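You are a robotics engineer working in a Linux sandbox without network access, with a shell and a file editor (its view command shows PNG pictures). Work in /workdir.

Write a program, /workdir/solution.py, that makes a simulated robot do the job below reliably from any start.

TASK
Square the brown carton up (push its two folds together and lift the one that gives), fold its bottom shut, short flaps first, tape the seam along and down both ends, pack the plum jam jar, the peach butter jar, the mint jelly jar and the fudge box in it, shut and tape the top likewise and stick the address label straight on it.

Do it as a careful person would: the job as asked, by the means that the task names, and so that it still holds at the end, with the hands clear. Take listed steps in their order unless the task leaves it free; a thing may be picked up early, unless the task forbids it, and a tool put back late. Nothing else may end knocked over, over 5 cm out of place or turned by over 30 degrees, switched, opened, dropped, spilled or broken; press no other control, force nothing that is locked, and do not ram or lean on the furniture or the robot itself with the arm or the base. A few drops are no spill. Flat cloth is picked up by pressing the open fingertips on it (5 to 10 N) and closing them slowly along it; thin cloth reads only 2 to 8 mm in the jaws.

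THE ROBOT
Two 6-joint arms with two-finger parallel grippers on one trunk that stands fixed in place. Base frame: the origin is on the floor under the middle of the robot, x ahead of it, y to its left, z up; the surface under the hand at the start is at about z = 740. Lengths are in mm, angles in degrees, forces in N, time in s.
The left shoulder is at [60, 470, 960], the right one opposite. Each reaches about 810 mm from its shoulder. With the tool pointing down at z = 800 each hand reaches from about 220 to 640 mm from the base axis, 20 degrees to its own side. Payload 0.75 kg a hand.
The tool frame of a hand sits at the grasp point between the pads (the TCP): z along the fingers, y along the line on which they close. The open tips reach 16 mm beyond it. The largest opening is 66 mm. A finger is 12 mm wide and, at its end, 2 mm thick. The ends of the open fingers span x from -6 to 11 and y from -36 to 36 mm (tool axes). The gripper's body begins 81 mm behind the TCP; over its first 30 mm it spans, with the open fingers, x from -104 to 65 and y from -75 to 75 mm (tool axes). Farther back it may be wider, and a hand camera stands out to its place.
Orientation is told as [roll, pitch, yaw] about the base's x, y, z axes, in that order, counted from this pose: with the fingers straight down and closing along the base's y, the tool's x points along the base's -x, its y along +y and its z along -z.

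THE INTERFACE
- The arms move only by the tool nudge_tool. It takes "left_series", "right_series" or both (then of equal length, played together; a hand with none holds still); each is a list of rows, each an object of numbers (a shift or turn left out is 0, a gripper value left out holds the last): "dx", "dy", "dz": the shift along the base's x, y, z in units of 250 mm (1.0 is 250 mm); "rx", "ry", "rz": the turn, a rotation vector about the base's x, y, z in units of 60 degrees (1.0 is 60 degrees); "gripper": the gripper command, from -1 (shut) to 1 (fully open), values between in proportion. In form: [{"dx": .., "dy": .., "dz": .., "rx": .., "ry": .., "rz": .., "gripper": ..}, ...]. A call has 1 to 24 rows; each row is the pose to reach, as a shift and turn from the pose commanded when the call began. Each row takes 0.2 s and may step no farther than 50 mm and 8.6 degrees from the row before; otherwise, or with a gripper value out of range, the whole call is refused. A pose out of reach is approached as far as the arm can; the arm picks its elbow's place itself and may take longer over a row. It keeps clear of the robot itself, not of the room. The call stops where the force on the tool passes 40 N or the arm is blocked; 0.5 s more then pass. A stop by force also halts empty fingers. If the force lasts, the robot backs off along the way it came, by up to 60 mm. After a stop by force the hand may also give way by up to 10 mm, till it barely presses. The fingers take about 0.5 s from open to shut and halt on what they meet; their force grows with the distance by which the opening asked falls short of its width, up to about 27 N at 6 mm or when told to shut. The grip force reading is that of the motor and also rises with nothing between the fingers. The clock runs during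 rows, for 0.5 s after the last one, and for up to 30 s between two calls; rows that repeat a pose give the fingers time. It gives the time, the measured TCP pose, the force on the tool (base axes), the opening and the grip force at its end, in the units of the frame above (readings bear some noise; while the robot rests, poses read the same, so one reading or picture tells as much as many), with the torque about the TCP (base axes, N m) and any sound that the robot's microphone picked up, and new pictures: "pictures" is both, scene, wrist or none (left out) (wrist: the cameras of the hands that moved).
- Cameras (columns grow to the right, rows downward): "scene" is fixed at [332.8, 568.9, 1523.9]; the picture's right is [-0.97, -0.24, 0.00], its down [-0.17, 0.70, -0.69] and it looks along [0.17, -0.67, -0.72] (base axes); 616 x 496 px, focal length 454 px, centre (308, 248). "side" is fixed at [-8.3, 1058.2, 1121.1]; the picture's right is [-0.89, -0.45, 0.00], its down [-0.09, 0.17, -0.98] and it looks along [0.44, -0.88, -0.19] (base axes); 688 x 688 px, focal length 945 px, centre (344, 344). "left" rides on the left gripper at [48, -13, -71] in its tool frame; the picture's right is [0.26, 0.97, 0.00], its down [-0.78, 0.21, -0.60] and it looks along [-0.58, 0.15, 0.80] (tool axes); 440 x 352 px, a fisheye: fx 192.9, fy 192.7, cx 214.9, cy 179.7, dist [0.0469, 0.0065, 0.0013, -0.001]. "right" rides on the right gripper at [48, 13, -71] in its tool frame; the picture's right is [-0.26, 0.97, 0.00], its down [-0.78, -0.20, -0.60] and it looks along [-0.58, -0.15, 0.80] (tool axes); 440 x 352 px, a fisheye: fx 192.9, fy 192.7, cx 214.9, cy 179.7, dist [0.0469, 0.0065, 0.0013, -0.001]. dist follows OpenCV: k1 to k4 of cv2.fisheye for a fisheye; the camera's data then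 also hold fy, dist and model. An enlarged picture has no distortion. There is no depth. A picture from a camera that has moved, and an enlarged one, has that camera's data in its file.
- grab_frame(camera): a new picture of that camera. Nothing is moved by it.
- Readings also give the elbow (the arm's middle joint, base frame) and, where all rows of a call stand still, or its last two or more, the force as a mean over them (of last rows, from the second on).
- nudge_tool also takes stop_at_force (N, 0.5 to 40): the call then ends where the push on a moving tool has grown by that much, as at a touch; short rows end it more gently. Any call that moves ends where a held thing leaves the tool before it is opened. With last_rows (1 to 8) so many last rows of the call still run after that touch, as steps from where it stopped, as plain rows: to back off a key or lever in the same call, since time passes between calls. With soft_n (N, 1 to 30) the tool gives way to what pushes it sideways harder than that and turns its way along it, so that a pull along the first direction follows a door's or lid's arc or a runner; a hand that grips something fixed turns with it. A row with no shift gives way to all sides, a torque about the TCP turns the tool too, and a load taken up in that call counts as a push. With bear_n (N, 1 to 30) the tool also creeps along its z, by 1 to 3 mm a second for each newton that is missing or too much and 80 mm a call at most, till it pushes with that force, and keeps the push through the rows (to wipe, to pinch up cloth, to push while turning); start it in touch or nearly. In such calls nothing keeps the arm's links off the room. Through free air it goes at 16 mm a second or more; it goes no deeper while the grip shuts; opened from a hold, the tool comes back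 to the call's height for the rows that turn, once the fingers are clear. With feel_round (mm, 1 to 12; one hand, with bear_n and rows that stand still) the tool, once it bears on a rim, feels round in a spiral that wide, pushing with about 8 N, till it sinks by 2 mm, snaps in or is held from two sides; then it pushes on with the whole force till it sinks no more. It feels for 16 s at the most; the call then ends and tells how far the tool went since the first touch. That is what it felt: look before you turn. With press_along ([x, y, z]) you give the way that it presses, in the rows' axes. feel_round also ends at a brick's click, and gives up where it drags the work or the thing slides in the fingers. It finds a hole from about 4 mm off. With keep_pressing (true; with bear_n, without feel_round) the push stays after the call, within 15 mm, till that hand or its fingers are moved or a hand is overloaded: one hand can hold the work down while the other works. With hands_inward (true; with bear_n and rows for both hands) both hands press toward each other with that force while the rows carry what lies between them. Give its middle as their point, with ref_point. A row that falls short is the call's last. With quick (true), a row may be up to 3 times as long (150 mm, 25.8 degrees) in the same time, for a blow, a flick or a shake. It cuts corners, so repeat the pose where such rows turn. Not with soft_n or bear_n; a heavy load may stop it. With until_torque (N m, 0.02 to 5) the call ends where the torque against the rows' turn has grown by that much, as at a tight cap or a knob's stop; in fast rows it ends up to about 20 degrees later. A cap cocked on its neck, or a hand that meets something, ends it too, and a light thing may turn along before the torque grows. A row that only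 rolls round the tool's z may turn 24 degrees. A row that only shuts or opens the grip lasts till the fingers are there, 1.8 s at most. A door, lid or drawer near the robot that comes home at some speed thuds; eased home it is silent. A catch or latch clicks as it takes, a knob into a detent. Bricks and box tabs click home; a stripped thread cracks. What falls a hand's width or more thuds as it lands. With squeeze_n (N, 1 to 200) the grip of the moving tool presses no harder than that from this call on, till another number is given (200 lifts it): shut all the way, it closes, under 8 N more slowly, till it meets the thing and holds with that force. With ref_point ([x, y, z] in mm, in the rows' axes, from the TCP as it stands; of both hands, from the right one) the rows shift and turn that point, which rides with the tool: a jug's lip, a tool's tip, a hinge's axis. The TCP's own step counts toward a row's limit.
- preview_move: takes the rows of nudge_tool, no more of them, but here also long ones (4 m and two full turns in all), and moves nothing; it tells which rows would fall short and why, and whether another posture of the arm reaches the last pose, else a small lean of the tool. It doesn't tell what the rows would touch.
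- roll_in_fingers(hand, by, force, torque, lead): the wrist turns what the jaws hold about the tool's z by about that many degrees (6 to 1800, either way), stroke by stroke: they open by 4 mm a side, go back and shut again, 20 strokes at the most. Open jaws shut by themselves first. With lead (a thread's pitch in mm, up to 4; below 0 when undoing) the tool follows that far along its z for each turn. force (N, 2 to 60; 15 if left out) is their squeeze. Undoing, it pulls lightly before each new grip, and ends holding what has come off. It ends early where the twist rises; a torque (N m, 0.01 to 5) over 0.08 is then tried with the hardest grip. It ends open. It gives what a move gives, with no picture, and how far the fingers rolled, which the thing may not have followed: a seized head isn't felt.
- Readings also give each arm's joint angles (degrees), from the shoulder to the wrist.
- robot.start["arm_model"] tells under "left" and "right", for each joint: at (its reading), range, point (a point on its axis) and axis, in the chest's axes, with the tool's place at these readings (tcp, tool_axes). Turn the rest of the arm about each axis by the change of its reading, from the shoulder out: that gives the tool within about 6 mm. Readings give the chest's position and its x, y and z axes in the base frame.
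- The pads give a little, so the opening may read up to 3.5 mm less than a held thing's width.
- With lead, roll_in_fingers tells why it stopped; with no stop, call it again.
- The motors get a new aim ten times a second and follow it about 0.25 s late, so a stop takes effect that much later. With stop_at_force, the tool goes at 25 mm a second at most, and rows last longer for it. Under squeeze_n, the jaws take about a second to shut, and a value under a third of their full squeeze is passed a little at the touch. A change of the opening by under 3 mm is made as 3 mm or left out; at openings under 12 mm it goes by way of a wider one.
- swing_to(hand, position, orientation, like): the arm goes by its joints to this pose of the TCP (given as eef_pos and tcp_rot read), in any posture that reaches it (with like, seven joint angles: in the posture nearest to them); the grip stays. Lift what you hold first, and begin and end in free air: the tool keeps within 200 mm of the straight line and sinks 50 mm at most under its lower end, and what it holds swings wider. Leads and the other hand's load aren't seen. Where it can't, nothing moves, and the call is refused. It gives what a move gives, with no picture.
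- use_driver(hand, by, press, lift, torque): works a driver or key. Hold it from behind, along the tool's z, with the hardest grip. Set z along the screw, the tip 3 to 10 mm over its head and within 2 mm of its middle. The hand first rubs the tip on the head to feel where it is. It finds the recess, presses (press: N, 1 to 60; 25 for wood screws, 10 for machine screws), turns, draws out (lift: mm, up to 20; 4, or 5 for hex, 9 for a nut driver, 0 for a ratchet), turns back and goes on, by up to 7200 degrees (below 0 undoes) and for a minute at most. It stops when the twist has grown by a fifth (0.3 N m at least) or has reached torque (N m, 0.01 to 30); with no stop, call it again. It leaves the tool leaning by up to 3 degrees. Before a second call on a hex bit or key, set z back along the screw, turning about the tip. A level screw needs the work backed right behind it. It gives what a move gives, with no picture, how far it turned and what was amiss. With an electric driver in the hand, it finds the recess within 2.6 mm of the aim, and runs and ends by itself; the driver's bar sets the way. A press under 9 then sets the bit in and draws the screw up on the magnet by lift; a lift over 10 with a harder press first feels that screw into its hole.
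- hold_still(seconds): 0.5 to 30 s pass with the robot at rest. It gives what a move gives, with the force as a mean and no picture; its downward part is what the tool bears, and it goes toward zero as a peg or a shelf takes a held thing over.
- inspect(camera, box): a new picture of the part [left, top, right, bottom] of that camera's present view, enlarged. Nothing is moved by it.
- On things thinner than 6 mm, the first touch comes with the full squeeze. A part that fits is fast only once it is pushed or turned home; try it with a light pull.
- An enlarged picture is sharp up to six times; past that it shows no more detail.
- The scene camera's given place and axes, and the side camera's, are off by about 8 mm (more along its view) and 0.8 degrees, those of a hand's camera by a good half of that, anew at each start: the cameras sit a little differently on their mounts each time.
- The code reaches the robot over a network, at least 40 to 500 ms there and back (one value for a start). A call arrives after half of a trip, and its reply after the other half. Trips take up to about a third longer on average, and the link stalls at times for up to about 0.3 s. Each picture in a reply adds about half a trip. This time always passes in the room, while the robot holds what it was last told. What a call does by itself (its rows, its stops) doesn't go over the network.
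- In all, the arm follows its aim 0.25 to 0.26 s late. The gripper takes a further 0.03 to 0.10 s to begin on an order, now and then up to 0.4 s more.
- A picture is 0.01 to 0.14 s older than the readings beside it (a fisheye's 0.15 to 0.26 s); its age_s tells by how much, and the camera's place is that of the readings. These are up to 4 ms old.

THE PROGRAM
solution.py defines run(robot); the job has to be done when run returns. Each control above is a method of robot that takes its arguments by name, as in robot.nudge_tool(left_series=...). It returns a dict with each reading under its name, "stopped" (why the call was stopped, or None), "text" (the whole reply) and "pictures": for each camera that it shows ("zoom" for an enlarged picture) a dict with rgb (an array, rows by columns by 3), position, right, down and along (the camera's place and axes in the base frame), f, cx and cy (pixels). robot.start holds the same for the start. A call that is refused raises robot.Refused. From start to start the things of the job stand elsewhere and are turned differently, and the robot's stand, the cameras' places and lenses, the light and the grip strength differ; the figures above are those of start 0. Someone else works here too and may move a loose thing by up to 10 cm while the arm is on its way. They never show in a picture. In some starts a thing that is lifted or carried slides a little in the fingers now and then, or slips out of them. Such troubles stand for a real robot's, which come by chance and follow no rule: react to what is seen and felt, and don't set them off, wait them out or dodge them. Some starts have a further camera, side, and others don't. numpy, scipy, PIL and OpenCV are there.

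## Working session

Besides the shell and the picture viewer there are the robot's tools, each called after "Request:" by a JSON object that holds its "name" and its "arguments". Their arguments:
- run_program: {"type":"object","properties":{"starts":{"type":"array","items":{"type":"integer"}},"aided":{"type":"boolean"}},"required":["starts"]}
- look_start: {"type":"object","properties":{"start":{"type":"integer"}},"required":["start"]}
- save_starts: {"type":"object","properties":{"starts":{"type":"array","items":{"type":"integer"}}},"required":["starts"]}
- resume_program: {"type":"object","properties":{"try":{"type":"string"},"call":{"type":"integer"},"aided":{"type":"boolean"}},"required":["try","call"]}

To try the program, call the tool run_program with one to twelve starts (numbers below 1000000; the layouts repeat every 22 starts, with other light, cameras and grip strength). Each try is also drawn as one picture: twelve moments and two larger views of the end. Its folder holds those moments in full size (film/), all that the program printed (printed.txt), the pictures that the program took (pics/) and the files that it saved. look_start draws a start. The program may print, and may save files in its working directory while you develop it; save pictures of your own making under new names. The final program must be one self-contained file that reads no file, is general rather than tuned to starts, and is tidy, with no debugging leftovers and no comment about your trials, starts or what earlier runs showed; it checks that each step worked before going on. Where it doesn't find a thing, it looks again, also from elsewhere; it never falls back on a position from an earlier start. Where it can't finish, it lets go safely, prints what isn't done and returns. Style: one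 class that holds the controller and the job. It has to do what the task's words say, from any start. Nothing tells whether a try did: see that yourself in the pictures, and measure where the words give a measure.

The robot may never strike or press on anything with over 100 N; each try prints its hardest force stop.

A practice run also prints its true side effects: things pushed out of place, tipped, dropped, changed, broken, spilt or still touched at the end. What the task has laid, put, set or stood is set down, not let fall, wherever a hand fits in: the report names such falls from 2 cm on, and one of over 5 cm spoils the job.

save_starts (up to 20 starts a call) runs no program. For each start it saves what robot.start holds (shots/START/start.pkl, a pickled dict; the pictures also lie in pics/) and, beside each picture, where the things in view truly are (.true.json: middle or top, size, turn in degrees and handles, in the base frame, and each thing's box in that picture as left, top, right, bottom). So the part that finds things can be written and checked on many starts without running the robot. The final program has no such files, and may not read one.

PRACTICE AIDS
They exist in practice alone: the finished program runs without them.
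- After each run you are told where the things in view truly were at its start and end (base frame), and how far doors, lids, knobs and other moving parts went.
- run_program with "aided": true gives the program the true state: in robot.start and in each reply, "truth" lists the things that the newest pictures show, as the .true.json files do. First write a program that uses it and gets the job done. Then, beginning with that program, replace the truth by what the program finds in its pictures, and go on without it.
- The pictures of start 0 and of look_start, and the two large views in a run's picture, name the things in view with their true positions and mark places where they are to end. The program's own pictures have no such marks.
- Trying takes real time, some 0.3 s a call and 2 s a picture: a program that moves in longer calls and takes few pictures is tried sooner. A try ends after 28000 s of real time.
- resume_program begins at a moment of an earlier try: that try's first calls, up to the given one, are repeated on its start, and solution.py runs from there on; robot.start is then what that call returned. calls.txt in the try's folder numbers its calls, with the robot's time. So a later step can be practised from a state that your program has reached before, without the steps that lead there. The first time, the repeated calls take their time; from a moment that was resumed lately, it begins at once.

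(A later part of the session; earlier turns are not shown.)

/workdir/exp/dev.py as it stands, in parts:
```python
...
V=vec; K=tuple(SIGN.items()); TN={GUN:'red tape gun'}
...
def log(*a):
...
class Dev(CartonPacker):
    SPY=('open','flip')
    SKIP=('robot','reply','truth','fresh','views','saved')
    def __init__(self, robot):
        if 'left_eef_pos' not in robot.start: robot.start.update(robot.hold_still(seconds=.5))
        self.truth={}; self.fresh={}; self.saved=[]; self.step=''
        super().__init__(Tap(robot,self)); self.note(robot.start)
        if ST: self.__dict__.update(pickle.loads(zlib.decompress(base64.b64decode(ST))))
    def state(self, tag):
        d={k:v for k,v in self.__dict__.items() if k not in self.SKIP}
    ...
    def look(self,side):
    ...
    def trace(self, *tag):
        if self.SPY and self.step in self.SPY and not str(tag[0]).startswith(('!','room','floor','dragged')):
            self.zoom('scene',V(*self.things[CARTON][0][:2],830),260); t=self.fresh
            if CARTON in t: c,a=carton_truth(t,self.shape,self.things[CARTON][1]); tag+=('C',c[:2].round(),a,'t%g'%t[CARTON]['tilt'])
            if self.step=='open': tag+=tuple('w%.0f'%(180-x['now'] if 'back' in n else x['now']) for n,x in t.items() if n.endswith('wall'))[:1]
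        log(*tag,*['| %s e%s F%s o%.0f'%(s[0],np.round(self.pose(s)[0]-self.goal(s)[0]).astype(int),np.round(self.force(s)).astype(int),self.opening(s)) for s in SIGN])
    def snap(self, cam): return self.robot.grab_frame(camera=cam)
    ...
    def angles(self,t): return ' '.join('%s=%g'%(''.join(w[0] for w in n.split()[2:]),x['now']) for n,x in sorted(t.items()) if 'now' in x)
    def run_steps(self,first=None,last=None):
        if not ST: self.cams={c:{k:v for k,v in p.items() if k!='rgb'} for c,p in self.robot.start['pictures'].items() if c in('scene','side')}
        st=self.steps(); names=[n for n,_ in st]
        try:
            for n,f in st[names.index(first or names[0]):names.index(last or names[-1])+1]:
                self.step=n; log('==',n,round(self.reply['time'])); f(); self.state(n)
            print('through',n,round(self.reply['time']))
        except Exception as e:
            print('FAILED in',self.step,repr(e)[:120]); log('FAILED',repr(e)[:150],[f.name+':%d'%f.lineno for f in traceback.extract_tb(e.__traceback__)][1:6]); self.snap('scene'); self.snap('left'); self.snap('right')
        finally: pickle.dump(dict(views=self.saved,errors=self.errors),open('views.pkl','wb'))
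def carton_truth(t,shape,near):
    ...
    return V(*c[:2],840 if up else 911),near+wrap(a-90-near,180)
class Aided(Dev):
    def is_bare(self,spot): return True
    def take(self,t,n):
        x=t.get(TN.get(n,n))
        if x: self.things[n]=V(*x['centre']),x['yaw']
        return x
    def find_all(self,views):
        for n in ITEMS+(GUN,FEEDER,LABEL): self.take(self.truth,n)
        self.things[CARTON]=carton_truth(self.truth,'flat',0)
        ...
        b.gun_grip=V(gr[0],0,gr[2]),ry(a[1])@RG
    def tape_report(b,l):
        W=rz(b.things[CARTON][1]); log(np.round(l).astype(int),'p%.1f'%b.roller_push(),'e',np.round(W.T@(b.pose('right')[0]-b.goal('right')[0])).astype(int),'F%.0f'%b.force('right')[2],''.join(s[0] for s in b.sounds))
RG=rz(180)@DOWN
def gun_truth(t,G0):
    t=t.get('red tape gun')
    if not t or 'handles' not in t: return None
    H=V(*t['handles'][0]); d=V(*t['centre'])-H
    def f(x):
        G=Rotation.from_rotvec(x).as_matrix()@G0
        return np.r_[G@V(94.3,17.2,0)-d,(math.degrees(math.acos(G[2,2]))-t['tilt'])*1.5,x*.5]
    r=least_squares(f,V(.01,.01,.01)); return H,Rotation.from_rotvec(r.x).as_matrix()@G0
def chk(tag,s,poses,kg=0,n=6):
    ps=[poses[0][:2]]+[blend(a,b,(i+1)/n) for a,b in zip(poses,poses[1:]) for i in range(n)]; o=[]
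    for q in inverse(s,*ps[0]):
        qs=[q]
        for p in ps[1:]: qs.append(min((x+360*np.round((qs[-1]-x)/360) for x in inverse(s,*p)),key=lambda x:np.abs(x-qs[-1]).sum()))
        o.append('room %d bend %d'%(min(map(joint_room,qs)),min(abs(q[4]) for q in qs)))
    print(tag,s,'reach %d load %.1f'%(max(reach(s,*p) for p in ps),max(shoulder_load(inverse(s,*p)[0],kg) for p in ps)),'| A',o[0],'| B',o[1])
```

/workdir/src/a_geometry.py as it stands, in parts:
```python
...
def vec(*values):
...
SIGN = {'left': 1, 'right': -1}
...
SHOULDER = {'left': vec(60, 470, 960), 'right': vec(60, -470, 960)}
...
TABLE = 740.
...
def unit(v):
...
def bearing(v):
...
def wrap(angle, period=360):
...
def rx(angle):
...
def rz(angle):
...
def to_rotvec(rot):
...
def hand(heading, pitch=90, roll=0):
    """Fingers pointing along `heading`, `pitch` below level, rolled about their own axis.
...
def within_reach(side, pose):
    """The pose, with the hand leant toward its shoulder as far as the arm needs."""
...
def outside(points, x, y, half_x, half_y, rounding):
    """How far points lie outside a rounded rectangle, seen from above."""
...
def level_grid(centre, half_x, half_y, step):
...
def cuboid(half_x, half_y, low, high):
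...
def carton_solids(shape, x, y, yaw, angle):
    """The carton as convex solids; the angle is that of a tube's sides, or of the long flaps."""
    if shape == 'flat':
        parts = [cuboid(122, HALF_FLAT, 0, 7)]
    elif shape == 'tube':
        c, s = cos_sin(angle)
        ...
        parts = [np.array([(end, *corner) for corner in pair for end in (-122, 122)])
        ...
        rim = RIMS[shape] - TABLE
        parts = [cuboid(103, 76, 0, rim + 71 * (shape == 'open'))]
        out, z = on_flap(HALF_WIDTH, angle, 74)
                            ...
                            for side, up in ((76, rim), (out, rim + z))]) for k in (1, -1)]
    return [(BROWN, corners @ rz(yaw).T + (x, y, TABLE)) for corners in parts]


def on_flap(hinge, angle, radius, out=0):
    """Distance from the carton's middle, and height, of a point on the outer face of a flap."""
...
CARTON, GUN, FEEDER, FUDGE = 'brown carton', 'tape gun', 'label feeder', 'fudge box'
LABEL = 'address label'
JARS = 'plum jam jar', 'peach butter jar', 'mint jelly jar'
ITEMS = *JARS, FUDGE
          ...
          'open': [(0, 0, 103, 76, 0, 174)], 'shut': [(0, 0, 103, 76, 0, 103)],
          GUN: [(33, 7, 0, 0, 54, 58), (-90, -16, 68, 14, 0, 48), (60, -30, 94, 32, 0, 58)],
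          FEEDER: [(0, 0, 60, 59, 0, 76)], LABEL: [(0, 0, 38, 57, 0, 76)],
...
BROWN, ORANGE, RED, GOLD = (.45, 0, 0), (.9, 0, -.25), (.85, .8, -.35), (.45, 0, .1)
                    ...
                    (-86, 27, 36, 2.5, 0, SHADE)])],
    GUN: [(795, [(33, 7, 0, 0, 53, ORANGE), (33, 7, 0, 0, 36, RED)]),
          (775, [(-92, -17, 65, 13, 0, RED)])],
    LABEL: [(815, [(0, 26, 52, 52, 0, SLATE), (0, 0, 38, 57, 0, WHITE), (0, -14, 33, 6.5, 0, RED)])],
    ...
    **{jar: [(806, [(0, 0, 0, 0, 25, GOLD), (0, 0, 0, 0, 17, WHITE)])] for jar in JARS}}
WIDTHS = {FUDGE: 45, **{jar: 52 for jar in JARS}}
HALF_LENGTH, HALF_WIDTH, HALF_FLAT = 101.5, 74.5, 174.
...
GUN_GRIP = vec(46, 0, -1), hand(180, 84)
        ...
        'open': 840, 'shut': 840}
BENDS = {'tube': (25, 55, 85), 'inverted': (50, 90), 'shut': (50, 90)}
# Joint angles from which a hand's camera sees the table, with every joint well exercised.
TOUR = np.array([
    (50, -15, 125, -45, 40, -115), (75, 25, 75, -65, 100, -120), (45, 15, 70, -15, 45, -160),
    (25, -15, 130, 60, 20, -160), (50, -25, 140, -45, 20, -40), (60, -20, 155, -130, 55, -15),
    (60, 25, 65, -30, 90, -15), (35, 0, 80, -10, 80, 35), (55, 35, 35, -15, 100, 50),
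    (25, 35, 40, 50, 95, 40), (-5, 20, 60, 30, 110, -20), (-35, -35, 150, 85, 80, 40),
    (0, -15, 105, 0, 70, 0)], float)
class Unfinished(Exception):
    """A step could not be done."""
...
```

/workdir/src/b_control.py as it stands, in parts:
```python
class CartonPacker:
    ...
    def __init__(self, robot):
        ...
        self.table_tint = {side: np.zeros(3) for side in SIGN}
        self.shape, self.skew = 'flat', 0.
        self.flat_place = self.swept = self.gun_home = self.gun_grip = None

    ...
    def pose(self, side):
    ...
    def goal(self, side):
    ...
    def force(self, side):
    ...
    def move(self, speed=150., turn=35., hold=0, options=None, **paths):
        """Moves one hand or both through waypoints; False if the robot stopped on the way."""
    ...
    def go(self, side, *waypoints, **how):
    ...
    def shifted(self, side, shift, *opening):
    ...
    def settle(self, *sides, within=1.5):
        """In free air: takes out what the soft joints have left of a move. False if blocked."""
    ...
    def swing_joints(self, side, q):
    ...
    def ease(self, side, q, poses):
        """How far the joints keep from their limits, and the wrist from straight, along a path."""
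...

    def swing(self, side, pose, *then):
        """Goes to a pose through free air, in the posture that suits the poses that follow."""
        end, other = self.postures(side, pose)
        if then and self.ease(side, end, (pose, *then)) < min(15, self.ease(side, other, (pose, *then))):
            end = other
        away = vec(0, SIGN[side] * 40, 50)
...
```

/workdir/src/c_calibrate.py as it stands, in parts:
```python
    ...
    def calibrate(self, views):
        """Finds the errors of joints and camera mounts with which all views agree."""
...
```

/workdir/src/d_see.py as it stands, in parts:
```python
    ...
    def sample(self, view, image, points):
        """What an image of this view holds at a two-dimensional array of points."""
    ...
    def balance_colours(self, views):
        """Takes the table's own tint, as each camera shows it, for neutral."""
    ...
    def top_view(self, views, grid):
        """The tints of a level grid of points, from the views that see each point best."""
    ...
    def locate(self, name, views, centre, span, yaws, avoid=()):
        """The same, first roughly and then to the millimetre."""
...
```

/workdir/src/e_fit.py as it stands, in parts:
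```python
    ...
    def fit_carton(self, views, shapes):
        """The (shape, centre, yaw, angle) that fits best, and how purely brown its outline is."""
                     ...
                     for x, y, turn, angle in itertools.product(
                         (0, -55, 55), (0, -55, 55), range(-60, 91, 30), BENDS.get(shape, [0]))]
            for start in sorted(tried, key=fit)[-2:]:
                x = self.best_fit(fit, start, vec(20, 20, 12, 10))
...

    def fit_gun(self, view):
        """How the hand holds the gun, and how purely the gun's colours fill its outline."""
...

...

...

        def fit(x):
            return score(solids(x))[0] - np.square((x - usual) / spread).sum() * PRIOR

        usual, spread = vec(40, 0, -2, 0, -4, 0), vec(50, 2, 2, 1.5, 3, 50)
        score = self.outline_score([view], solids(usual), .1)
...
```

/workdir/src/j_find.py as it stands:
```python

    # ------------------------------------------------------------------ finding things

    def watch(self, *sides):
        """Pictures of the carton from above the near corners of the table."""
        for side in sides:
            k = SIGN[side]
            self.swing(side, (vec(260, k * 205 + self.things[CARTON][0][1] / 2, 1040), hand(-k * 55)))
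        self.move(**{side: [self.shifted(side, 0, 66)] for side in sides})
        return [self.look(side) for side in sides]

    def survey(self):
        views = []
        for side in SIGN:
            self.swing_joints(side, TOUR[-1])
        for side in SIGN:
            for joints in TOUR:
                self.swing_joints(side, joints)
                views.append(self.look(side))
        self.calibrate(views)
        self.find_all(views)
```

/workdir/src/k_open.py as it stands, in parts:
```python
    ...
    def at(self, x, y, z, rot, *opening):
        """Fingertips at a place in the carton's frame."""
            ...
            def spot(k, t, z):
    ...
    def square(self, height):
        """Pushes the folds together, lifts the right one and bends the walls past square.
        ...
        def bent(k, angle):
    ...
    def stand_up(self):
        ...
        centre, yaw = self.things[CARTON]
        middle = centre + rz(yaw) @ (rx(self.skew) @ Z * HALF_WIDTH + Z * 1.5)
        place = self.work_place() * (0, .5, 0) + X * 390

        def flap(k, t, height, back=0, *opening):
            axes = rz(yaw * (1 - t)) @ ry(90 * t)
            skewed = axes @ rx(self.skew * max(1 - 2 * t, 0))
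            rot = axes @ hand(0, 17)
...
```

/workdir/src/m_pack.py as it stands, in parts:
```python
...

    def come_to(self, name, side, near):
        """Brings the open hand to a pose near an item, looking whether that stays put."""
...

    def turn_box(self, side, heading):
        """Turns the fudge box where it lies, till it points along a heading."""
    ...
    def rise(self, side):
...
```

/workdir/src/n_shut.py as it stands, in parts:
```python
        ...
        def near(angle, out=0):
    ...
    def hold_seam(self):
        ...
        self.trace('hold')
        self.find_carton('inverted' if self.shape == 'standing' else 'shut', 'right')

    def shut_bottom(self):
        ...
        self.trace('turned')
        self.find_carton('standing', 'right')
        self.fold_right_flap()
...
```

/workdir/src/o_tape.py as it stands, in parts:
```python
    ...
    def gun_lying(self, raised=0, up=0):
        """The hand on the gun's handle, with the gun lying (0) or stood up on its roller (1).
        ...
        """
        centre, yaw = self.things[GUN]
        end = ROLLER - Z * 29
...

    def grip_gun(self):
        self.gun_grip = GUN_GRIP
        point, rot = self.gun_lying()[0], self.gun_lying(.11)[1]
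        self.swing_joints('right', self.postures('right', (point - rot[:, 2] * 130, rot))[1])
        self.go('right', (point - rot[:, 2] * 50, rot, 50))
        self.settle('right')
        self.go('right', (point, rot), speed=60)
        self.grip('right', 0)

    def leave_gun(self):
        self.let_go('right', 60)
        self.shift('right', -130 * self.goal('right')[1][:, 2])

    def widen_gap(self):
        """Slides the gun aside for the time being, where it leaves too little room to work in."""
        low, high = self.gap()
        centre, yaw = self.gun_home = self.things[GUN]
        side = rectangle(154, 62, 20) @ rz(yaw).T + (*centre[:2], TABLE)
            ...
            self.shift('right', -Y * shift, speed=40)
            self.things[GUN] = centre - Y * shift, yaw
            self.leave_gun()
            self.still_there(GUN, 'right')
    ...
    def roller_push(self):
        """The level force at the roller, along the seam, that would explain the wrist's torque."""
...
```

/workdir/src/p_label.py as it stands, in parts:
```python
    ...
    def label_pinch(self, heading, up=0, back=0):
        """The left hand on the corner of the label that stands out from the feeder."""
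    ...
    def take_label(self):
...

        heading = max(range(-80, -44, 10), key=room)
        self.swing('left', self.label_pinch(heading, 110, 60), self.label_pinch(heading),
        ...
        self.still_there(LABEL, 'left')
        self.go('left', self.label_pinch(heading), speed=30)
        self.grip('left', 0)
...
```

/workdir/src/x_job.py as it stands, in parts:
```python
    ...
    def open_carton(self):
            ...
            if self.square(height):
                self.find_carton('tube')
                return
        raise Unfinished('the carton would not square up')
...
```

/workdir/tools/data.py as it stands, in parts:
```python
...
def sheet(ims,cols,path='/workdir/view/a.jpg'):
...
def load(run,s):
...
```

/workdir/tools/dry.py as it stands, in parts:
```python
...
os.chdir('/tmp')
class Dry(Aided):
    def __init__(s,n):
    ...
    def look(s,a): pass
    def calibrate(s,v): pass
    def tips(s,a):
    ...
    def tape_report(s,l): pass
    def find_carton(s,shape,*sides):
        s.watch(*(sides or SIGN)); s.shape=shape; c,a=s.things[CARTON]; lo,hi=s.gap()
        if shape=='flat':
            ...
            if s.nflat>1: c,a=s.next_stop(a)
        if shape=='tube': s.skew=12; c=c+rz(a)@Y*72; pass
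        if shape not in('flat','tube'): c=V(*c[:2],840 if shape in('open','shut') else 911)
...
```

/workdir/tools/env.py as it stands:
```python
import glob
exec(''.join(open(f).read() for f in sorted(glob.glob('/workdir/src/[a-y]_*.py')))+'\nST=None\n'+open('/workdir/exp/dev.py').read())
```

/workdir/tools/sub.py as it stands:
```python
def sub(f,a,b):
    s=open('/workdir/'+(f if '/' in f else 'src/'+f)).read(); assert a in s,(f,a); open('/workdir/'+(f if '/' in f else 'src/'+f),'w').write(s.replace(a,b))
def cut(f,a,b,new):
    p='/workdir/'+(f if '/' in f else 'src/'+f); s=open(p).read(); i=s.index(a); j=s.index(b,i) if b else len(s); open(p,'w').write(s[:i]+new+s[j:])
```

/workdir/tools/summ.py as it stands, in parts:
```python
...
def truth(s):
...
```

```bash
cd /workdir && cat > /tmp/e.py <<'E'
exec(open('/workdir/tools/sub.py').read())
sub('e_fit.py','np.square((x - usual) / spread).sum() * PRIOR','240 * np.log1p(((x - usual) / spread)**2).sum()')
sub('e_fit.py','vec(50, 2, 2, 1.5, 3, 50)','vec(80, 3.5, 3.5, 2.5, 5, 80)')
cut('a_geometry.py','''        parts = [cuboid(103, 76, 0, rim + 71''','    return [(BROWN, corners @','''        parts = [cuboid(103, 76, 0, rim)]
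        bends = (angle, 0) if shape in ('standing', 'open') else (90, angle)
        for turn, hinge, half, bend in zip((90, 0), (HALF_LENGTH, HALF_WIDTH), (72, 100), bends):
            out, z = on_flap(hinge, bend, 74)
            flap = np.array([(end, side, rim + up) for end in (-half, half)
                             for side, up in ((hinge + 1.5, 0), (out, z))])
            parts += [flap @ rz(turn), flap @ rz(turn + 180)]
''')
sub('a_geometry.py',"BENDS = {'tube': (25, 55, 85), 'inverted': (50, 90), 'shut': (50, 90)}","BENDS = {'tube': (10, 40, 75), 'standing': (0, 45, 90), 'inverted': (50, 90), 'shut': (50, 90)}")
sub('a_geometry.py','''"""The carton as convex solids; the angle is that of a tube's sides, or of the long flaps."""''','''"""The carton as convex solids; the angle is that of a tube's sides, or of the flaps in work."""''')
sub('e_fit.py','''            for start in sorted(tried, key=fit)[-2:]:''','''            expected = max(tried[:len(BENDS.get(shape, [0]))], key=fit)
            for start in [expected] + sorted(tried, key=fit)[-3:]:''')
sub('e_fit.py','range(-60, 91, 30), BENDS','(0, -30, 30, -60, 60, 90), BENDS')
open('/workdir/src/j_find.py','w').write('''
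    # ------------------------------------------------------------------ finding things

    def tour(self, side, stations):
        views = []
        for joints in stations:
            self.swing_joints(side, joints)
            views.append(self.look(side))
        return views

    def survey(self):
        """Looks round with both hands, calibrates the arms from the pictures and finds all things."""
        views = []
        for side in SIGN:
            self.swing_joints(side, TOUR[-1])
        for aside in (0, 8, -8):
            for side in SIGN:
                views += self.tour(side, TOUR + aside * vec(1, 0, 0, 0, 0, 1))
            if self.calibrate(views) > 300:
                self.balance_colours(views)
                if self.find_all(views):
                    return
        raise Unfinished('not all things for the job were found')

    def find_all(self, views):
        found = {}
        for name in (CARTON, GUN, LABEL, FUDGE):
            found[name] = self.locate(name, views, *WHOLE_TABLE, range(0, 360, 10))
        jars = []
        for name in JARS:
            jars.append(self.locate(name, views, *WHOLE_TABLE, [0], [jar[1] for jar in jars]))
        mint, *others = sorted(jars, key=lambda jar: self.glass_tint(views, jar[1])[1])
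        plum, peach = sorted(others, key=lambda jar: self.glass_tint(views, jar[1])[0])
        found.update(zip(JARS, (plum, peach, mint)))
        for name, (fit, centre, yaw) in found.items():
            self.put(name, centre, wrap(yaw))
        self.things[CARTON][0][2] = TABLE
        self.table = self.top_view(views, TABLE_GRID)
        self.trace('! found', *[f'{name[:4]} {fit:.2f}' for name, (fit, _, _) in found.items()])
        return all(fit > LIKENESS[name] for name, (fit, _, _) in found.items())

    def glass_tint(self, views, centre):
        """The tint of a jar's contents, as the views show it from the side."""
        seen = []
        for view in views:
            toward = view['eye'] - centre
            wall = np.array([[vec(*centre[:2], z) + rz(bearing(toward) + a) @ X * 25
                              for a in range(-30, 31, 15)] for z in range(750, 791, 8)])
            if unit(toward)[2] < .8 and np.linalg.norm(toward) < 650:
                seen.append(self.sample(view, self.tints(view), wall).reshape(-1, 4))
        seen = np.vstack(seen)
        seen = seen[seen[:, 3] > .99]
        return np.median(seen[seen[:, 2] < np.percentile(seen[:, 2], 60)], axis=0)

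    def put(self, name, centre, yaw):
        self.things[name] = centre, yaw
        if name == LABEL:
            self.things[FEEDER] = centre + rz(yaw) @ Y * 26, yaw

    def is_bare(self, spot):
        """Whether the survey showed nothing but table round this spot."""
        tints = self.table[outside(TABLE_GRID, *spot[:2], 0, 0, 55) < 0]
        return (np.abs(tints) > (.15, .15, .3)).any(1).mean() < .1

    def still_there(self, name, side):
        """Looks at a thing from where the hand is. False if it has moved; it is then found anew."""
        centre, yaw = self.things[name]
        yaws = [0] if name in JARS else yaw + vec(-6, 0, 6)
        fit, seen, turn = self.locate(name, [self.look(side)], centre, (9, 9), yaws)
        self.trace('! seen', name, round(fit, 2), seen - centre, turn - yaw)
        if fit > LIKENESS[name] and np.linalg.norm((seen - centre)[:2]) < 12:
            self.put(name, seen, turn)
            return True
        self.rise(side)
        self.search(name, side)
        return False

    def search(self, name, side):
        """Finds a thing again: near where it was, from above, or else anywhere on the table."""
        centre, yaw = self.things[name]
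        others = [self.things[other][0] for other in JARS if other != name and other in self.things]
        yaws = [0] if name in JARS else yaw + np.arange(0, 360, 10)
        views = []
        for turn in (0, 50, -50):
            heading = bearing(centre - SHOULDER[side]) + turn
            point = vec(*centre[:2], 1010) - rz(heading) @ X * 50
            self.swing(side, within_reach(side, (point, hand(heading, 75))))
            self.grip(side, 66)
            views.append(self.look(side))
            fit, seen, turn = self.locate(name, views, centre, (130, 130), yaws, others)
            self.trace('! searched', name, round(fit, 2), seen - centre, turn - yaw)
            if fit > LIKENESS[name] + .05:
                return self.put(name, seen, turn)
        raise Unfinished(f'the {name} was not found again')

    def watch(self, sides, turn):
        """Pictures of the carton, from far enough off to see it whole between the fingers."""
        for side in sides:
            heading = turn - 75 if side == 'left' else turn + 100
            point = vec(400, .6 * self.things[CARTON][0][1], 1020) - rz(heading) @ X * 290
            self.swing(side, within_reach(side, (point, hand(heading, 78))))
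        self.move(**{side: [self.shifted(side, 0, 66)] for side in sides})
        return [self.look(side) for side in sides]

    def find_carton(self, *shapes, sides=tuple(SIGN)):
        """Sees which of these shapes the carton has, where it is and how far it is bent."""
        views = []
        for turn in (0, 15, -20):
            views += self.watch(sides, turn)
            shape, centre, yaw, bend, purity = self.fit_carton(views, shapes)
            self.trace('! carton', shape, centre, round(yaw, 1), round(bend), round(purity, 2))
            if purity > .7:
                self.shape, self.bend, self.things[CARTON] = shape, bend, (centre, yaw)
                return centre, yaw
        raise Unfinished('the carton was not found as it should be')

    def measure_gun(self):
        grip, purity = self.fit_gun(self.look('right'))
        self.trace('! grip', grip[0], to_rotvec(grip[1] @ GUN_GRIP[1].T), round(purity, 2))
        if purity > .5:
            self.gun_grip = grip
''')
sub('a_geometry.py','WIDTHS = {','''LIKENESS = {CARTON: .4, GUN: .4, LABEL: .4, FUDGE: .5, **dict.fromkeys(JARS, .33)}
WHOLE_TABLE = vec(510, -40, TABLE), (270, 600)
TABLE_GRID = level_grid(WHOLE_TABLE[0], 280, 660, 5)
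WIDTHS = {''')
sub('a_geometry.py',"self.shape, self.skew = 'flat', 0.","self.shape, self.bend, self.table = 'flat', 0., None")
sub('k_open.py','''        middle = centre + rz(yaw) @ (rx(self.skew) @''','''        skew = 90 - self.bend
        middle = centre + rz(yaw) @ (rx(skew) @''')
sub('k_open.py','rx(self.skew * max','rx(skew * max')
sub('n_shut.py',"'shut', 'right')","'shut', sides=['right'])")
sub('n_shut.py',"self.find_carton('standing', 'right')","self.find_carton('standing', sides=['right'])")
E
python3 /tmp/e.py; cat > /tmp/f1.py <<'E'
exec(open('/workdir/tools/env.py').read()); exec(open('/workdir/tools/data.py').read())
G=pickle.load(open('/workdir/data/gauge.pkl','rb')); ims=[]
for run,s in [(77,2)]+[(79,s) for s in (0,3,5,7,9,11,12,14)]:
    b,vs=load(run,s); vs=vs[:26]; x=G[s]; t={}
    for v in vs: t.update(v['truth'])
    b.things={}; b.trace=lambda *a:print(s,*a,end=' '); t0=time.time(); ok=b.find_all(vs); print(ok,'%.0fs'%(time.time()-t0)); o=[]
    for n,(c,a) in b.things.items():
        tn=TN.get(n,n)
        if tn not in t: continue
        tc,ta=carton_truth(t,'flat',0) if n==CARTON else (V(*t[tn]['centre']),t[tn]['yaw']); tc=rz(x[2])@tc+(*x[:2],0)
        o.append('%s %s%s'%(n[:4],(c-tc)[:2].round().astype(int),' %.0f'%wrap(a-ta-x[2],180 if n==FUDGE else 360) if n not in JARS else ' '+str((b.glass_tint(vs,c)[:3]*100).astype(int))))
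    print('   ',' | '.join(o))
    im=np.clip(b.table*200+110,0,255).astype('u1'); bare=np.array([[b.is_bare(p) for p in r[::2]] for r in TABLE_GRID[::2]]); im[::2,::2][bare]=(0,0,255); ims.append(cv2.resize(im[::-1,::-1],None,fx=2,fy=2,interpolation=cv2.INTER_NEAREST))
sheet(ims,3)
E
python3 /tmp/g3.py | tail -1; python3 /tmp/f1.py
```

```text
80 mean [ 0.13  0.6   1.19 -0.05  0.84] sd [2.55 2.01 4.09 0.82 0.08] min [-4.73 -4.31 -5.39 -1.44  0.71] max [ 4.7   4.81 15.52  1.73  0.97]
2 ! found brow 0.82 tape 0.78 addr 0.77 fudg 0.65 plum 0.59 peac 0.54 mint 0.61 True 11s
    brow [ 1 -1] 1 | tape [3 1] 2 | addr [-1  0] 1 | labe [-1  0] 1 | fudg [1 0] 1 | plum [ 0 -1] [ 18  39 -85] | peac [0 0] [106   4 -55] | mint [-1 -1] [  8 -83 -56]
0 ! found brow 0.75 tape 0.77 addr 0.74 fudg 0.77 plum 0.59 peac 0.56 mint 0.58 True 10s
    brow [-1  2] -1 | tape [3 0] 1 | addr [ 1 -1] -0 | labe [ 0 -1] -0 | fudg [ 0 -1] 1 | plum [-1  1] [ 18  25 -78] | peac [ 0 -1] [110   3 -60] | mint [-1 -1] [  6 -68 -70]
3 ! found brow 0.82 tape 0.76 addr 0.79 fudg 0.76 plum 0.62 peac 0.58 mint 0.68 True 9s
    brow [3 0] 1 | tape [4 0] 1 | addr [2 0] 0 | labe [2 1] 0 | fudg [-1 -1] -1 | plum [-1  0] [ 18  35 -92] | peac [-2  0] [ 99   4 -51] | mint [1 0] [ 10 -69 -46]
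5 ! found brow 0.83 tape 0.72 addr 0.76 fudg 0.78 plum 0.58 peac 0.55 mint 0.56 True 9s
    brow [0 0] 0 | tape [1 1] 1 | addr [-1  0] 0 | labe [-1  0] 0 | fudg [ 0 -2] -0 | plum [ 0 -1] [ 17  29 -94] | peac [-2 -1] [ 80   6 -47] | mint [ 0 -1] [ 10 -52 -46]
7 ! found brow 0.83 tape 0.79 addr 0.75 fudg 0.81 plum 0.63 peac 0.67 mint 0.73 True 9s
    brow [1 0] 0 | tape [2 1] 1 | addr [ 1 -1] 0 | labe [ 1 -1] 0 | fudg [ 0 -1] -0 | plum [0 0] [  12   33 -114] | peac [0 1] [ 87   2 -27] | mint [0 0] [  4 -82 -59]
9 ! found brow 0.78 tape 0.78 addr 0.75 fudg 0.79 plum 0.64 peac 0.58 mint 0.62 True 9s
    brow [2 1] -1 | tape [4 2] 2 | addr [1 0] -1 | labe [2 0] -1 | fudg [1 0] 1 | plum [-1 -1] [  13   24 -105] | peac [ 0 -1] [ 95   9 -67] | mint [0 0] [ 10 -53 -51]
11 ! found brow 0.68 tape 0.76 addr 0.67 fudg 0.79 plum 0.59 peac 0.52 mint 0.69 True 9s
    brow [3 1] -1 | tape [4 1] 2 | addr [ 1 -1] -1 | labe [ 1 -1] -1 | fudg [0 0] 0 | plum [-1 -1] [ 15  21 -84] | peac [ 259 -373] [ 36   1 -64] | mint [0 0] [  4 -73 -70]
12 ! found brow 0.78 tape 0.78 addr 0.74 fudg 0.79 plum 0.59 peac 0.59 mint 0.55 True 9s
    brow [ 0 -1] 0 | tape [3 1] 2 | addr [0 0] -0 | labe [ 0 -1] -0 | fudg [0 0] 1 | plum [-1  0] [  33   34 -106] | peac [-1 -2] [ 97   6 -60] | mint [-1  0] [ 12 -60 -48]
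14 ! found brow 0.73 tape 0.79 addr 0.73 fudg 0.81 plum 0.57 peac 0.57 mint 0.56 True 9s
    brow [ 1 -1] 1 | tape [3 1] 2 | addr [-1  0] -0 | labe [-1  0] -0 | fudg [0 0] 0 | plum [1 0] [ 25  35 -95] | peac [-1  0] [ 95  10 -56] | mint [ 2 -2] [ 13 -59 -40]Traceback (most recent call last):
  File "/tmp/e.py", line 143, in <module>
    sub('a_geometry.py',"self.shape, self.skew = 'flat', 0.","self.shape, self.bend, self.table = 'flat', 0., None")
    ~~~^^^^^^^^^^^^^^^^^^^^^^^^^^^^^^^^^^^^^^^^^^^^^^^^^^^^^^^^^^^^^^^^^^^^^^^^^^^^^^^^^^^^^^^^^^^^^^^^^^^^^^^^^^^^^
  File "<string>", line 2, in sub
AssertionError: ('a_geometry.py', "self.shape, self.skew = 'flat', 0.")
```

View /workdir/view/a.jpg

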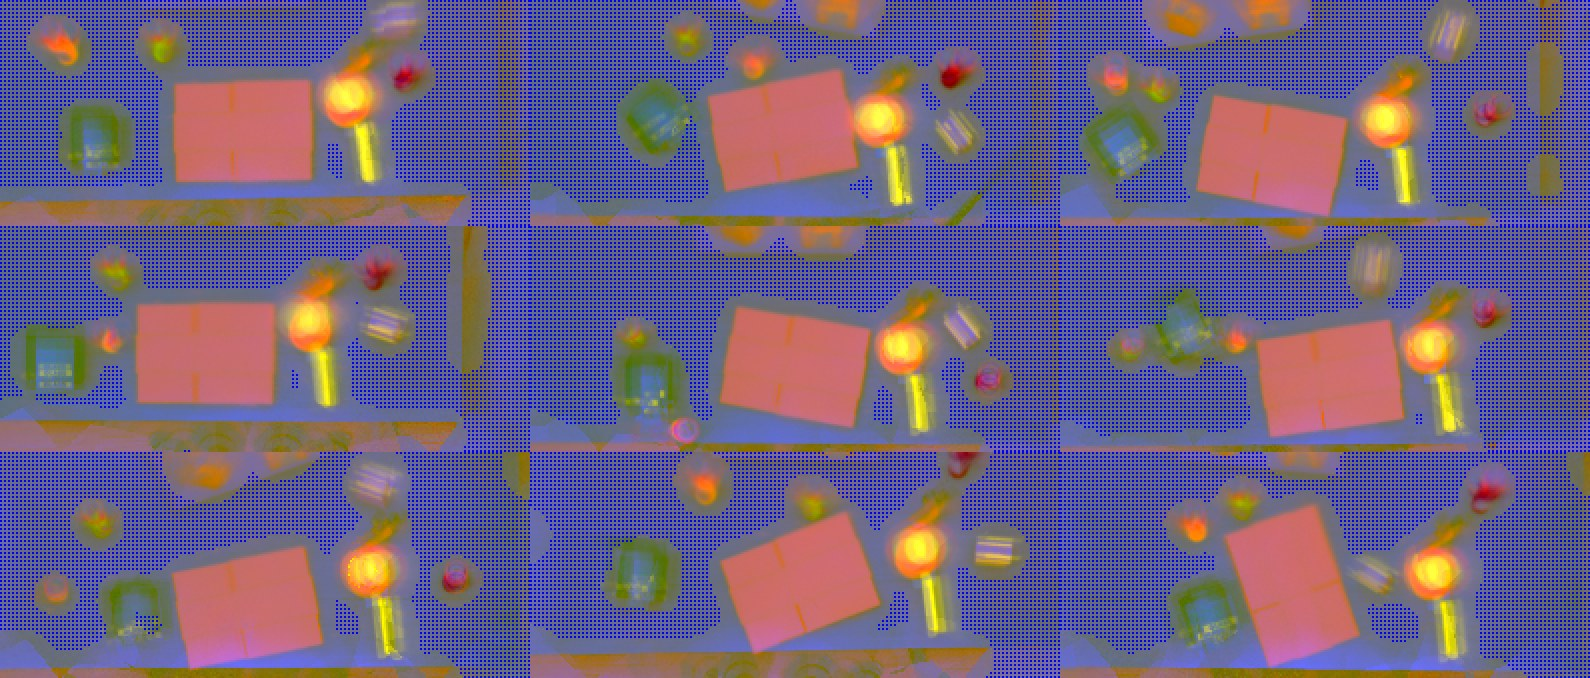

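```bash
cd /workdir && cat > /tmp/e.py <<'E'
exec(open('/workdir/tools/sub.py').read())
sub('b_control.py' if 'self.skew' in open('/workdir/src/b_control.py').read() else 'a_geometry.py',"self.shape, self.skew = 'flat', 0.","self.shape, self.bend, self.table = 'flat', 0., None")
sub('k_open.py','''        middle = centre + rz(yaw) @ (rx(self.skew) @''','''        skew = 90 - self.bend
        middle = centre + rz(yaw) @ (rx(skew) @''')
sub('k_open.py','rx(self.skew * max','rx(skew * max')
sub('n_shut.py',"'shut', 'right')","'shut', sides=['right'])")
sub('n_shut.py',"self.find_carton('standing', 'right')","self.find_carton('standing', sides=['right'])")
sub('a_geometry.py','''(795, [(33, 7, 0, 0, 53, ORANGE), (33, 7, 0, 0, 36, RED)]),
          (775, [(-92, -17, 65, 13, 0, RED)])''','''(796, [(36, 8, 0, 0, 53, ORANGE), (36, 8, 0, 0, 37, RED)]),
          (779, [(-93, -17, 65, 12, 0, RED)])''')
sub('a_geometry.py','GUN: [(33, 7, 0, 0, 54, 58)','GUN: [(36, 8, 0, 0, 54, 58)')
sub('a_geometry.py','LIKENESS =','''GLASS = dict(zip(JARS, ((.18, .3, -.95), (.95, .05, -.55), (.08, -.68, -.55))))
LIKENESS =''')
cut('j_find.py','        jars = []','        for name, (fit, centre, yaw) in found','''        lids = []
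        for _ in range(7):
            lids.append(self.locate(JARS[0], views, *WHOLE_TABLE, [0], [lid[1] for lid in lids]))
        tints = [self.glass_tint(views, lid[1]) for lid in lids]
        for name in JARS:
            found[name] = max(((fit - max(0, math.dist(tint, GLASS[name]) - .35), centre, 0)
                               for (fit, centre, _), tint in zip(lids, tints)), key=lambda jar: jar[0])
''')
cut('j_find.py','        seen = []\n        for view in views:\n            toward','    def put(','''        seen = [np.ones((1, 4))]
        for view in views:
            toward = view['eye'] - centre
            wall = np.array([[vec(*centre[:2], z) + rz(bearing(toward) + a) @ X * 25
                              for a in range(-30, 31, 15)] for z in range(750, 791, 8)])
            if unit(toward)[2] < .8 and np.linalg.norm(toward) < 650:
                seen.append(self.sample(view, self.tints(view), wall).reshape(-1, 4))
        seen = np.vstack(seen)
        seen = seen[seen[:, 3] > .99, :3]
        return np.median(seen[seen[:, 2] <= np.percentile(seen[:, 2], 60)], axis=0)

''')
E
python3 /tmp/e.py; grep -n "self.skew\|self.shape, self.bend" src/*.py; sed -i 's/^    im=np.clip.*//; s/^sheet.*//' /tmp/f1.py; python3 /tmp/f1.py
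```

```text
src/b_control.py:13:        self.shape, self.bend, self.table = 'flat', 0., None
src/j_find.py:114:                self.shape, self.bend, self.things[CARTON] = shape, bend, (centre, yaw)
2 ! found brow 0.82 tape 0.76 addr 0.77 fudg 0.65 plum 0.59 peac 0.54 mint 0.61 True 12s
    brow [ 1 -1] 1 | tape [ 1 -1] 2 | addr [-1  0] 1 | labe [-1  0] 1 | fudg [1 0] 1 | plum [ 0 -1] [ 18  39 -85] | peac [0 0] [106   3 -55] | mint [-1 -1] [  8 -83 -56]
0 ! found brow 0.75 tape 0.76 addr 0.74 fudg 0.77 plum 0.59 peac 0.56 mint 0.58 True 12s
    brow [-1  2] -1 | tape [-1  0] 1 | addr [ 1 -1] -0 | labe [ 0 -1] -0 | fudg [ 0 -1] 1 | plum [-1  1] [ 18  24 -78] | peac [ 0 -1] [110   3 -60] | mint [-1 -1] [  6 -68 -70]
3 ! found brow 0.82 tape 0.75 addr 0.79 fudg 0.76 plum 0.62 peac 0.58 mint 0.68 True 12s
    brow [3 0] 1 | tape [ 3 -1] 1 | addr [2 0] 0 | labe [2 1] 0 | fudg [-1 -1] -1 | plum [-1  0] [ 18  35 -92] | peac [-2  0] [100   4 -50] | mint [1 0] [ 10 -69 -46]
5 ! found brow 0.83 tape 0.72 addr 0.76 fudg 0.78 plum 0.58 peac 0.55 mint 0.56 True 12s
    brow [0 0] 0 | tape [-1 -1] 1 | addr [-1  0] 0 | labe [-1  0] 0 | fudg [ 0 -2] -0 | plum [ 0 -1] [ 17  29 -94] | peac [-2 -1] [ 80   6 -47] | mint [ 0 -1] [ 10 -52 -46]
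7 ! found brow 0.83 tape 0.77 addr 0.75 fudg 0.81 plum 0.63 peac 0.67 mint 0.73 True 12s
    brow [1 0] 0 | tape [1 1] 1 | addr [ 1 -1] 0 | labe [ 1 -1] 0 | fudg [ 0 -1] -0 | plum [0 0] [  12   33 -114] | peac [0 1] [ 87   3 -27] | mint [0 0] [  4 -82 -59]
9 ! found brow 0.78 tape 0.77 addr 0.75 fudg 0.79 plum 0.64 peac 0.58 mint 0.62 True 12s
    brow [2 1] -1 | tape [4 0] 1 | addr [1 0] -1 | labe [2 0] -1 | fudg [1 0] 1 | plum [-1 -1] [  13   23 -105] | peac [ 0 -1] [ 95   9 -67] | mint [0 0] [ 10 -53 -51]
11 ! found brow 0.68 tape 0.74 addr 0.67 fudg 0.79 plum 0.59 peac 0.52 mint 0.69 True 11s
    brow [3 1] -1 | tape [2 0] 1 | addr [ 1 -1] -1 | labe [ 1 -1] -1 | fudg [0 0] 0 | plum [-1 -1] [ 15  21 -84] | peac [-3 -1] [ 93   7 -63] | mint [0 0] [  4 -73 -70]
12 ! found brow 0.78 tape 0.77 addr 0.74 fudg 0.79 plum 0.59 peac 0.59 mint 0.55 True 12s
    brow [ 0 -1] 0 | tape [0 1] 2 | addr [0 0] -0 | labe [ 0 -1] -0 | fudg [0 0] 1 | plum [-1  0] [  32   34 -106] | peac [-1 -2] [ 97   6 -60] | mint [-1  0] [ 12 -60 -47]
14 ! found brow 0.73 tape 0.78 addr 0.73 fudg 0.81 plum 0.57 peac 0.57 mint 0.56 True 12s
    brow [ 1 -1] 1 | tape [1 1] 2 | addr [-1  0] -0 | labe [-1  0] -0 | fudg [0 0] 0 | plum [1 0] [ 25  35 -95] | peac [-1  0] [ 95  10 -56] | mint [ 2 -2] [ 13 -59 -40]
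```

```bash
cd /workdir && cat > /tmp/e.py <<'E'
exec(open('/workdir/tools/sub.py').read())
cut('m_pack.py','    def come_to(','    def turn_box','''    def come_to(self, name, side, near, posture=None):
        """Brings the open hand to a pose near a thing, looking on the way whether that stays put."""
        point, rot = near()
        self.swing(side, within_reach(side, (vec(*point[:2], 925), rot)), posture=posture)
        self.grip(side, 66)
        if not self.still_there(name, side):
            return False
        point, rot = near()
        self.go(side, within_reach(side, (vec(*point[:2], max(point[2], 838)), rot)))
        if not self.still_there(name, side):
            return False
        self.go(side, within_reach(side, near()))
        self.settle(side)
        return True

''')
sub('b_control.py','def swing(self, side, pose, *then):','def swing(self, side, pose, *then, posture=None):')
sub('b_control.py','''        if then and self.ease(side, end, (pose, *then)) < min(15, self.ease(side, other, (pose, *then))):
            end = other''','''        if posture or then and (self.ease(side, end, (pose, *then))
                                < min(15, self.ease(side, other, (pose, *then)))):
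            end = other''')
sub('b_control.py','posture=None','flipped=False'); sub('b_control.py','if posture or then','if flipped or then')
sub('m_pack.py','posture=None','flipped=False'); sub('m_pack.py','posture=posture','flipped=flipped')
cut('o_tape.py','    def grip_gun(','    def leave_gun','''    def grip_gun(self):
        def handle(back=50):
            rot = self.gun_lying(.11)[1]
            return self.gun_lying()[0] - rot[:, 2] * back, rot

        self.gun_grip = GUN_GRIP
        for _ in range(4):
            if self.come_to(GUN, 'right', handle, flipped=True):
                self.go('right', handle(30) + (50,), handle(0), speed=60)
                self.grip('right', 0)
                if abs(self.opening('right') - 19) < 4:
                    self.gun_home = self.gun_home or self.things[GUN]
                    return
                self.leave_gun()
        raise Unfinished('the tape gun could not be gripped')

''')
sub('o_tape.py','centre, yaw = self.gun_home = self.things[GUN]','centre, yaw = self.things[GUN]')
sub('o_tape.py','''            self.things[GUN] = centre - Y * shift, yaw
''','''            self.things[GUN] = self.things[GUN][0] - Y * shift, self.things[GUN][1]
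''')
cut('p_label.py',"        heading = max(range(-80","        self.go('left', self.label_pinch(heading), speed","""        self.search(LABEL, 'left')
        for _ in range(3):
            heading = max(range(-80, -44, 10), key=room)
            self.swing('left', self.label_pinch(heading, 110, 60), self.label_pinch(heading),
                       self.at(-49, 51, 20, hand(heading, 15, -90)))
            self.go('left', self.label_pinch(heading, 55, 40) + (24,))
            if self.still_there(LABEL, 'left'):
                break
        self.go('left', self.label_pinch(heading, 0, 45))
        self.settle('left')
""")
sub('x_job.py','''                self.find_carton('tube')
                return''','''                self.things[CARTON] = self.things[CARTON][0] + Y * 72, 0
                self.find_carton('tube')
                return''')
cut('exp/dev.py','    def run_steps','    def run_steps','''    def tape_report(b,l):
        W=rz(b.things[CARTON][1]); log(np.round(l).astype(int),'p%.1f'%b.roller_push(),'e',np.round(W.T@(b.pose('right')[0]-b.goal('right')[0])).astype(int),'F%.0f'%b.force('right')[2],''.join(s[0] for s in b.sounds))
    gauge=V(0,0,0)
    def own(b,c): return rz(b.gauge[2])@V(*c)+(*b.gauge[:2],0)
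    def find_all(b,views):
        ok=super().find_all(views); t=b.truth; ns=[n for n in ITEMS+(LABEL,) if n in t]
        if len(ns)>2:
            b.gauge=least_squares(lambda x:np.ravel([(rz(x[2])@V(*t[n]['centre'])-b.things[n][0])[:2]+x[:2] for n in ns]),V(0,0,0),loss='cauchy',f_scale=2).x
            log('gauge',b.gauge,*[n[:4]+str(np.round(b.things[n][0]-b.own(t[TN.get(n,n)]['centre']))[:2].astype(int)) for n in ITEMS+(LABEL,GUN) if TN.get(n,n) in t])
        return ok
    def calibrate(b,views):
        n=super().calibrate(views); log('inliers',n,b.errors['left'][:6],b.errors['right'][:6]); return n
    def still_there(b,n,side):
        ok=super().still_there(n,side); t=b.fresh.get(TN.get(n,n)); b.saved[-1]['name']=n
        if t: log('   err',(b.things[n][0]-b.own(t['centre']))[:2],'' if n in JARS else '%.0f'%wrap(b.things[n][1]-t['yaw']-b.gauge[2],180))
        return ok
    def find_carton(b,*shapes,**k):
        n=len(b.saved); t={}
        try: return super().find_carton(*shapes,**k)
        finally:
            for v in b.saved[n:]: t.update(v['truth']); v['shape']=b.shape; v['all']=t; v['fit']=b.things[CARTON],b.bend
            if CARTON in t:
                c,a=carton_truth(t,b.shape,b.things[CARTON][1]); c=b.own(c); a+=b.gauge[2]
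                log('   err',(rz(-a)@(b.things[CARTON][0]-c))[:2],'%.1f'%(b.things[CARTON][1]-a),'tilt',t[CARTON]['tilt'],b.angles(t),*[m[:4]+str(np.round(rz(-a)@(b.own(t[m]['centre'])-c)).astype(int))+str(t[m]['tilt'] or '') for m in ITEMS+(LABEL,) if m in t and np.linalg.norm(V(*t[m]['centre'])-c)<130])
''')
sub('exp/dev.py',"SPY=('open','flip')","SPY=()")
sub('exp/dev.py',"""        log(*tag,*['| %s""","""        if str(tag[0]).startswith('! '): return log(*tag)
        log(*tag,*['| %s""")
cut('exp/dev.py','class Aided','RG=rz','')
sub('tools/dry.py','class Dry(Aided):','''class Dry(Dev):
    def is_bare(s,spot): return True
    def search(s,n,a): pass
    def balance_colours(s,v): pass
    def find_all(s,views):
        for n in ITEMS+(GUN,FEEDER,LABEL): x=s.truth[TN.get(n,n)]; s.things[n]=V(*x['centre']),x['yaw']
        s.things[CARTON]=carton_truth(s.truth,'flat',0); return True
    def opening(s,a): return 19''')
sub('tools/dry.py','def calibrate(s,v): pass','def calibrate(s,v): return 999')
sub('tools/dry.py',"""def find_carton(s,shape,*sides):
        s.watch(*(sides or SIGN))""","""def find_carton(s,shape,*more,sides=SIGN):
        s.watch(sides,0)""")
sub('tools/dry.py',"s.skew=12; c=c+rz(a)@Y*72; pass","s.bend=74")
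E
python3 /tmp/e.py; time python3 tools/dry.py
```

```text
0 gap 415 tour/l:base; tour/r:base; widen_gap/r:hit tape  L1464; let_go/r:hit tape  L1189; via:stand_up; via:stand_up; via:shut_bott; via:shut_bott; via:tip_over; via:tip_over; awkward peac; via:shut_top
1 gap 518 tour/l:base; tour/r:base; via:stand_up; via:stand_up; via:shut_bott; via:shut_bott; via:tip_over; via:tip_over; via:shut_top
2 gap 518 tour/l:base; tour/r:base; via:stand_up; via:stand_up; via:shut_bott; via:shut_bott; via:tip_over; via:tip_over; turnbox; via:shut_top
3 gap 527 tour/l:base; tour/r:base; via:stand_up; via:stand_up; via:shut_bott; via:shut_bott; via:tip_over; via:tip_over; via:shut_top; take_label/l:platform; take_label/l:base; stick_label/l:base
4 gap 524 tour/l:base; tour/r:base; via:stand_up; via:stand_up; via:shut_bott; via:shut_bott; via:tip_over; via:tip_over; via:shut_top; stick_label/l:hit label L1609
5 gap 518 tour/l:base; tour/r:base; via:stand_up; via:stand_up; via:shut_bott; via:shut_bott; shut_bottom/l:base; via:come_to; via:tip_over; via:tip_over; via:shut_top
6 gap 518 tour/l:base; tour/r:base; via:stand_up; via:stand_up; via:shut_bott; via:shut_bott; via:tip_over; via:tip_over; come_to/l:platform; pick/l:platform; turnbox; via:shut_top
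7 gap 518 tour/l:base; tour/r:base; via:stand_up; via:stand_up; via:shut_bott; via:shut_bott; via:tip_over; via:tip_over; via:shut_top
8 gap 452 tour/l:base; tour/r:base; widen_gap/r:hit tape  L1464; let_go/r:hit tape  L1189; via:stand_up; via:stand_up; via:shut_bott; via:shut_bott; via:tip_over; via:tip_over; awkward fudg; via:shut_top
9 gap 488 tour/l:base; tour/r:base; via:stand_up; via:stand_up; via:shut_bott; via:shut_bott; via:tip_over; via:tip_over; awkward fudg; via:shut_top
10 gap 517 tour/l:base; tour/r:base; via:stand_up; via:stand_up; via:shut_bott; via:shut_bott; via:tip_over; via:tip_over; awkward mint; put_in/r:limit5; via:shut_top
11 gap 422 tour/l:base; tour/r:base; widen_gap/r:hit tape  L1464; let_go/r:hit tape  L1189; via:stand_up; via:stand_up; via:shut_bott; via:shut_bott; via:tip_over; via:tip_over; turnbox; via:shut_top; take_label/l:base; stick_label/l:base; stick_label/l:hit label L1609
12 gap 543 tour/l:base; tour/r:base; awkward plum; via:stand_up; via:stand_up; via:shut_bott; via:shut_bott; via:tip_over; via:tip_over; awkward peac; awkward mint; via:shut_top
13 gap 518 tour/l:base; tour/r:base; via:stand_up; via:stand_up; via:shut_bott; via:shut_bott; via:tip_over; via:tip_over; via:shut_top
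14 gap 427 tour/l:base; tour/r:base; widen_gap/r:hit tape  L1464; let_go/r:hit tape  L1189; line_up_flat/l:hit label L967; via:stand_up; via:stand_up; via:shut_bott; via:shut_bott; via:tip_over; via:tip_over; via:shut_top; take_label/l:base; take_label/l:platform; stick_label/l:base; stick_label/l:hit label L1609
15 gap 526 tour/l:base; tour/r:base; via:stand_up; via:stand_up; via:shut_bott; via:shut_bott; via:tip_over; via:tip_over; awkward peac; via:shut_top; take_label/l:platform; take_label/l:base; stick_label/l:base; stick_label/l:hit label L1609
16 gap 570 tour/l:base; tour/r:base; via:stand_up; via:stand_up; via:shut_bott; via:shut_bott; via:tip_over; via:tip_over; via:shut_top
17 gap 513 tour/l:base; tour/r:base; via:stand_up; via:stand_up; via:shut_bott; via:shut_bott; via:tip_over; via:tip_over; via:shut_top; stick_label/l:hit label L1609
18 gap 462 tour/l:base; tour/r:base; via:stand_up; via:stand_up; via:shut_bott; via:shut_bott; via:tip_over; tip_over/l:limit1; via:tip_over; via:shut_top; tape_seam/l:hit label L1535
19 gap 493 tour/l:base; tour/r:base; via:stand_up; via:stand_up; via:shut_bott; via:shut_bott; via:tip_over; via:tip_over; turnbox; via:shut_top
20 gap 428 tour/l:base; tour/r:base; widen_gap/r:hit tape  L1464; let_go/r:hit tape  L1189; via:stand_up; via:stand_up; via:shut_bott; via:shut_bott; via:tip_over; via:tip_over; awkward mint; via:shut_top
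21 gap 518 tour/l:base; tour/r:base; via:stand_up; via:stand_up; via:shut_bott; via:shut_bott; via:tip_over; via:tip_over; awkward plum; turnbox; via:shut_top
real	0m50.635s
user	0m50.566s
sys	0m0.163s
```

```bash
cd /workdir && ./mk Dev survey label
```

```text
(no output)
```

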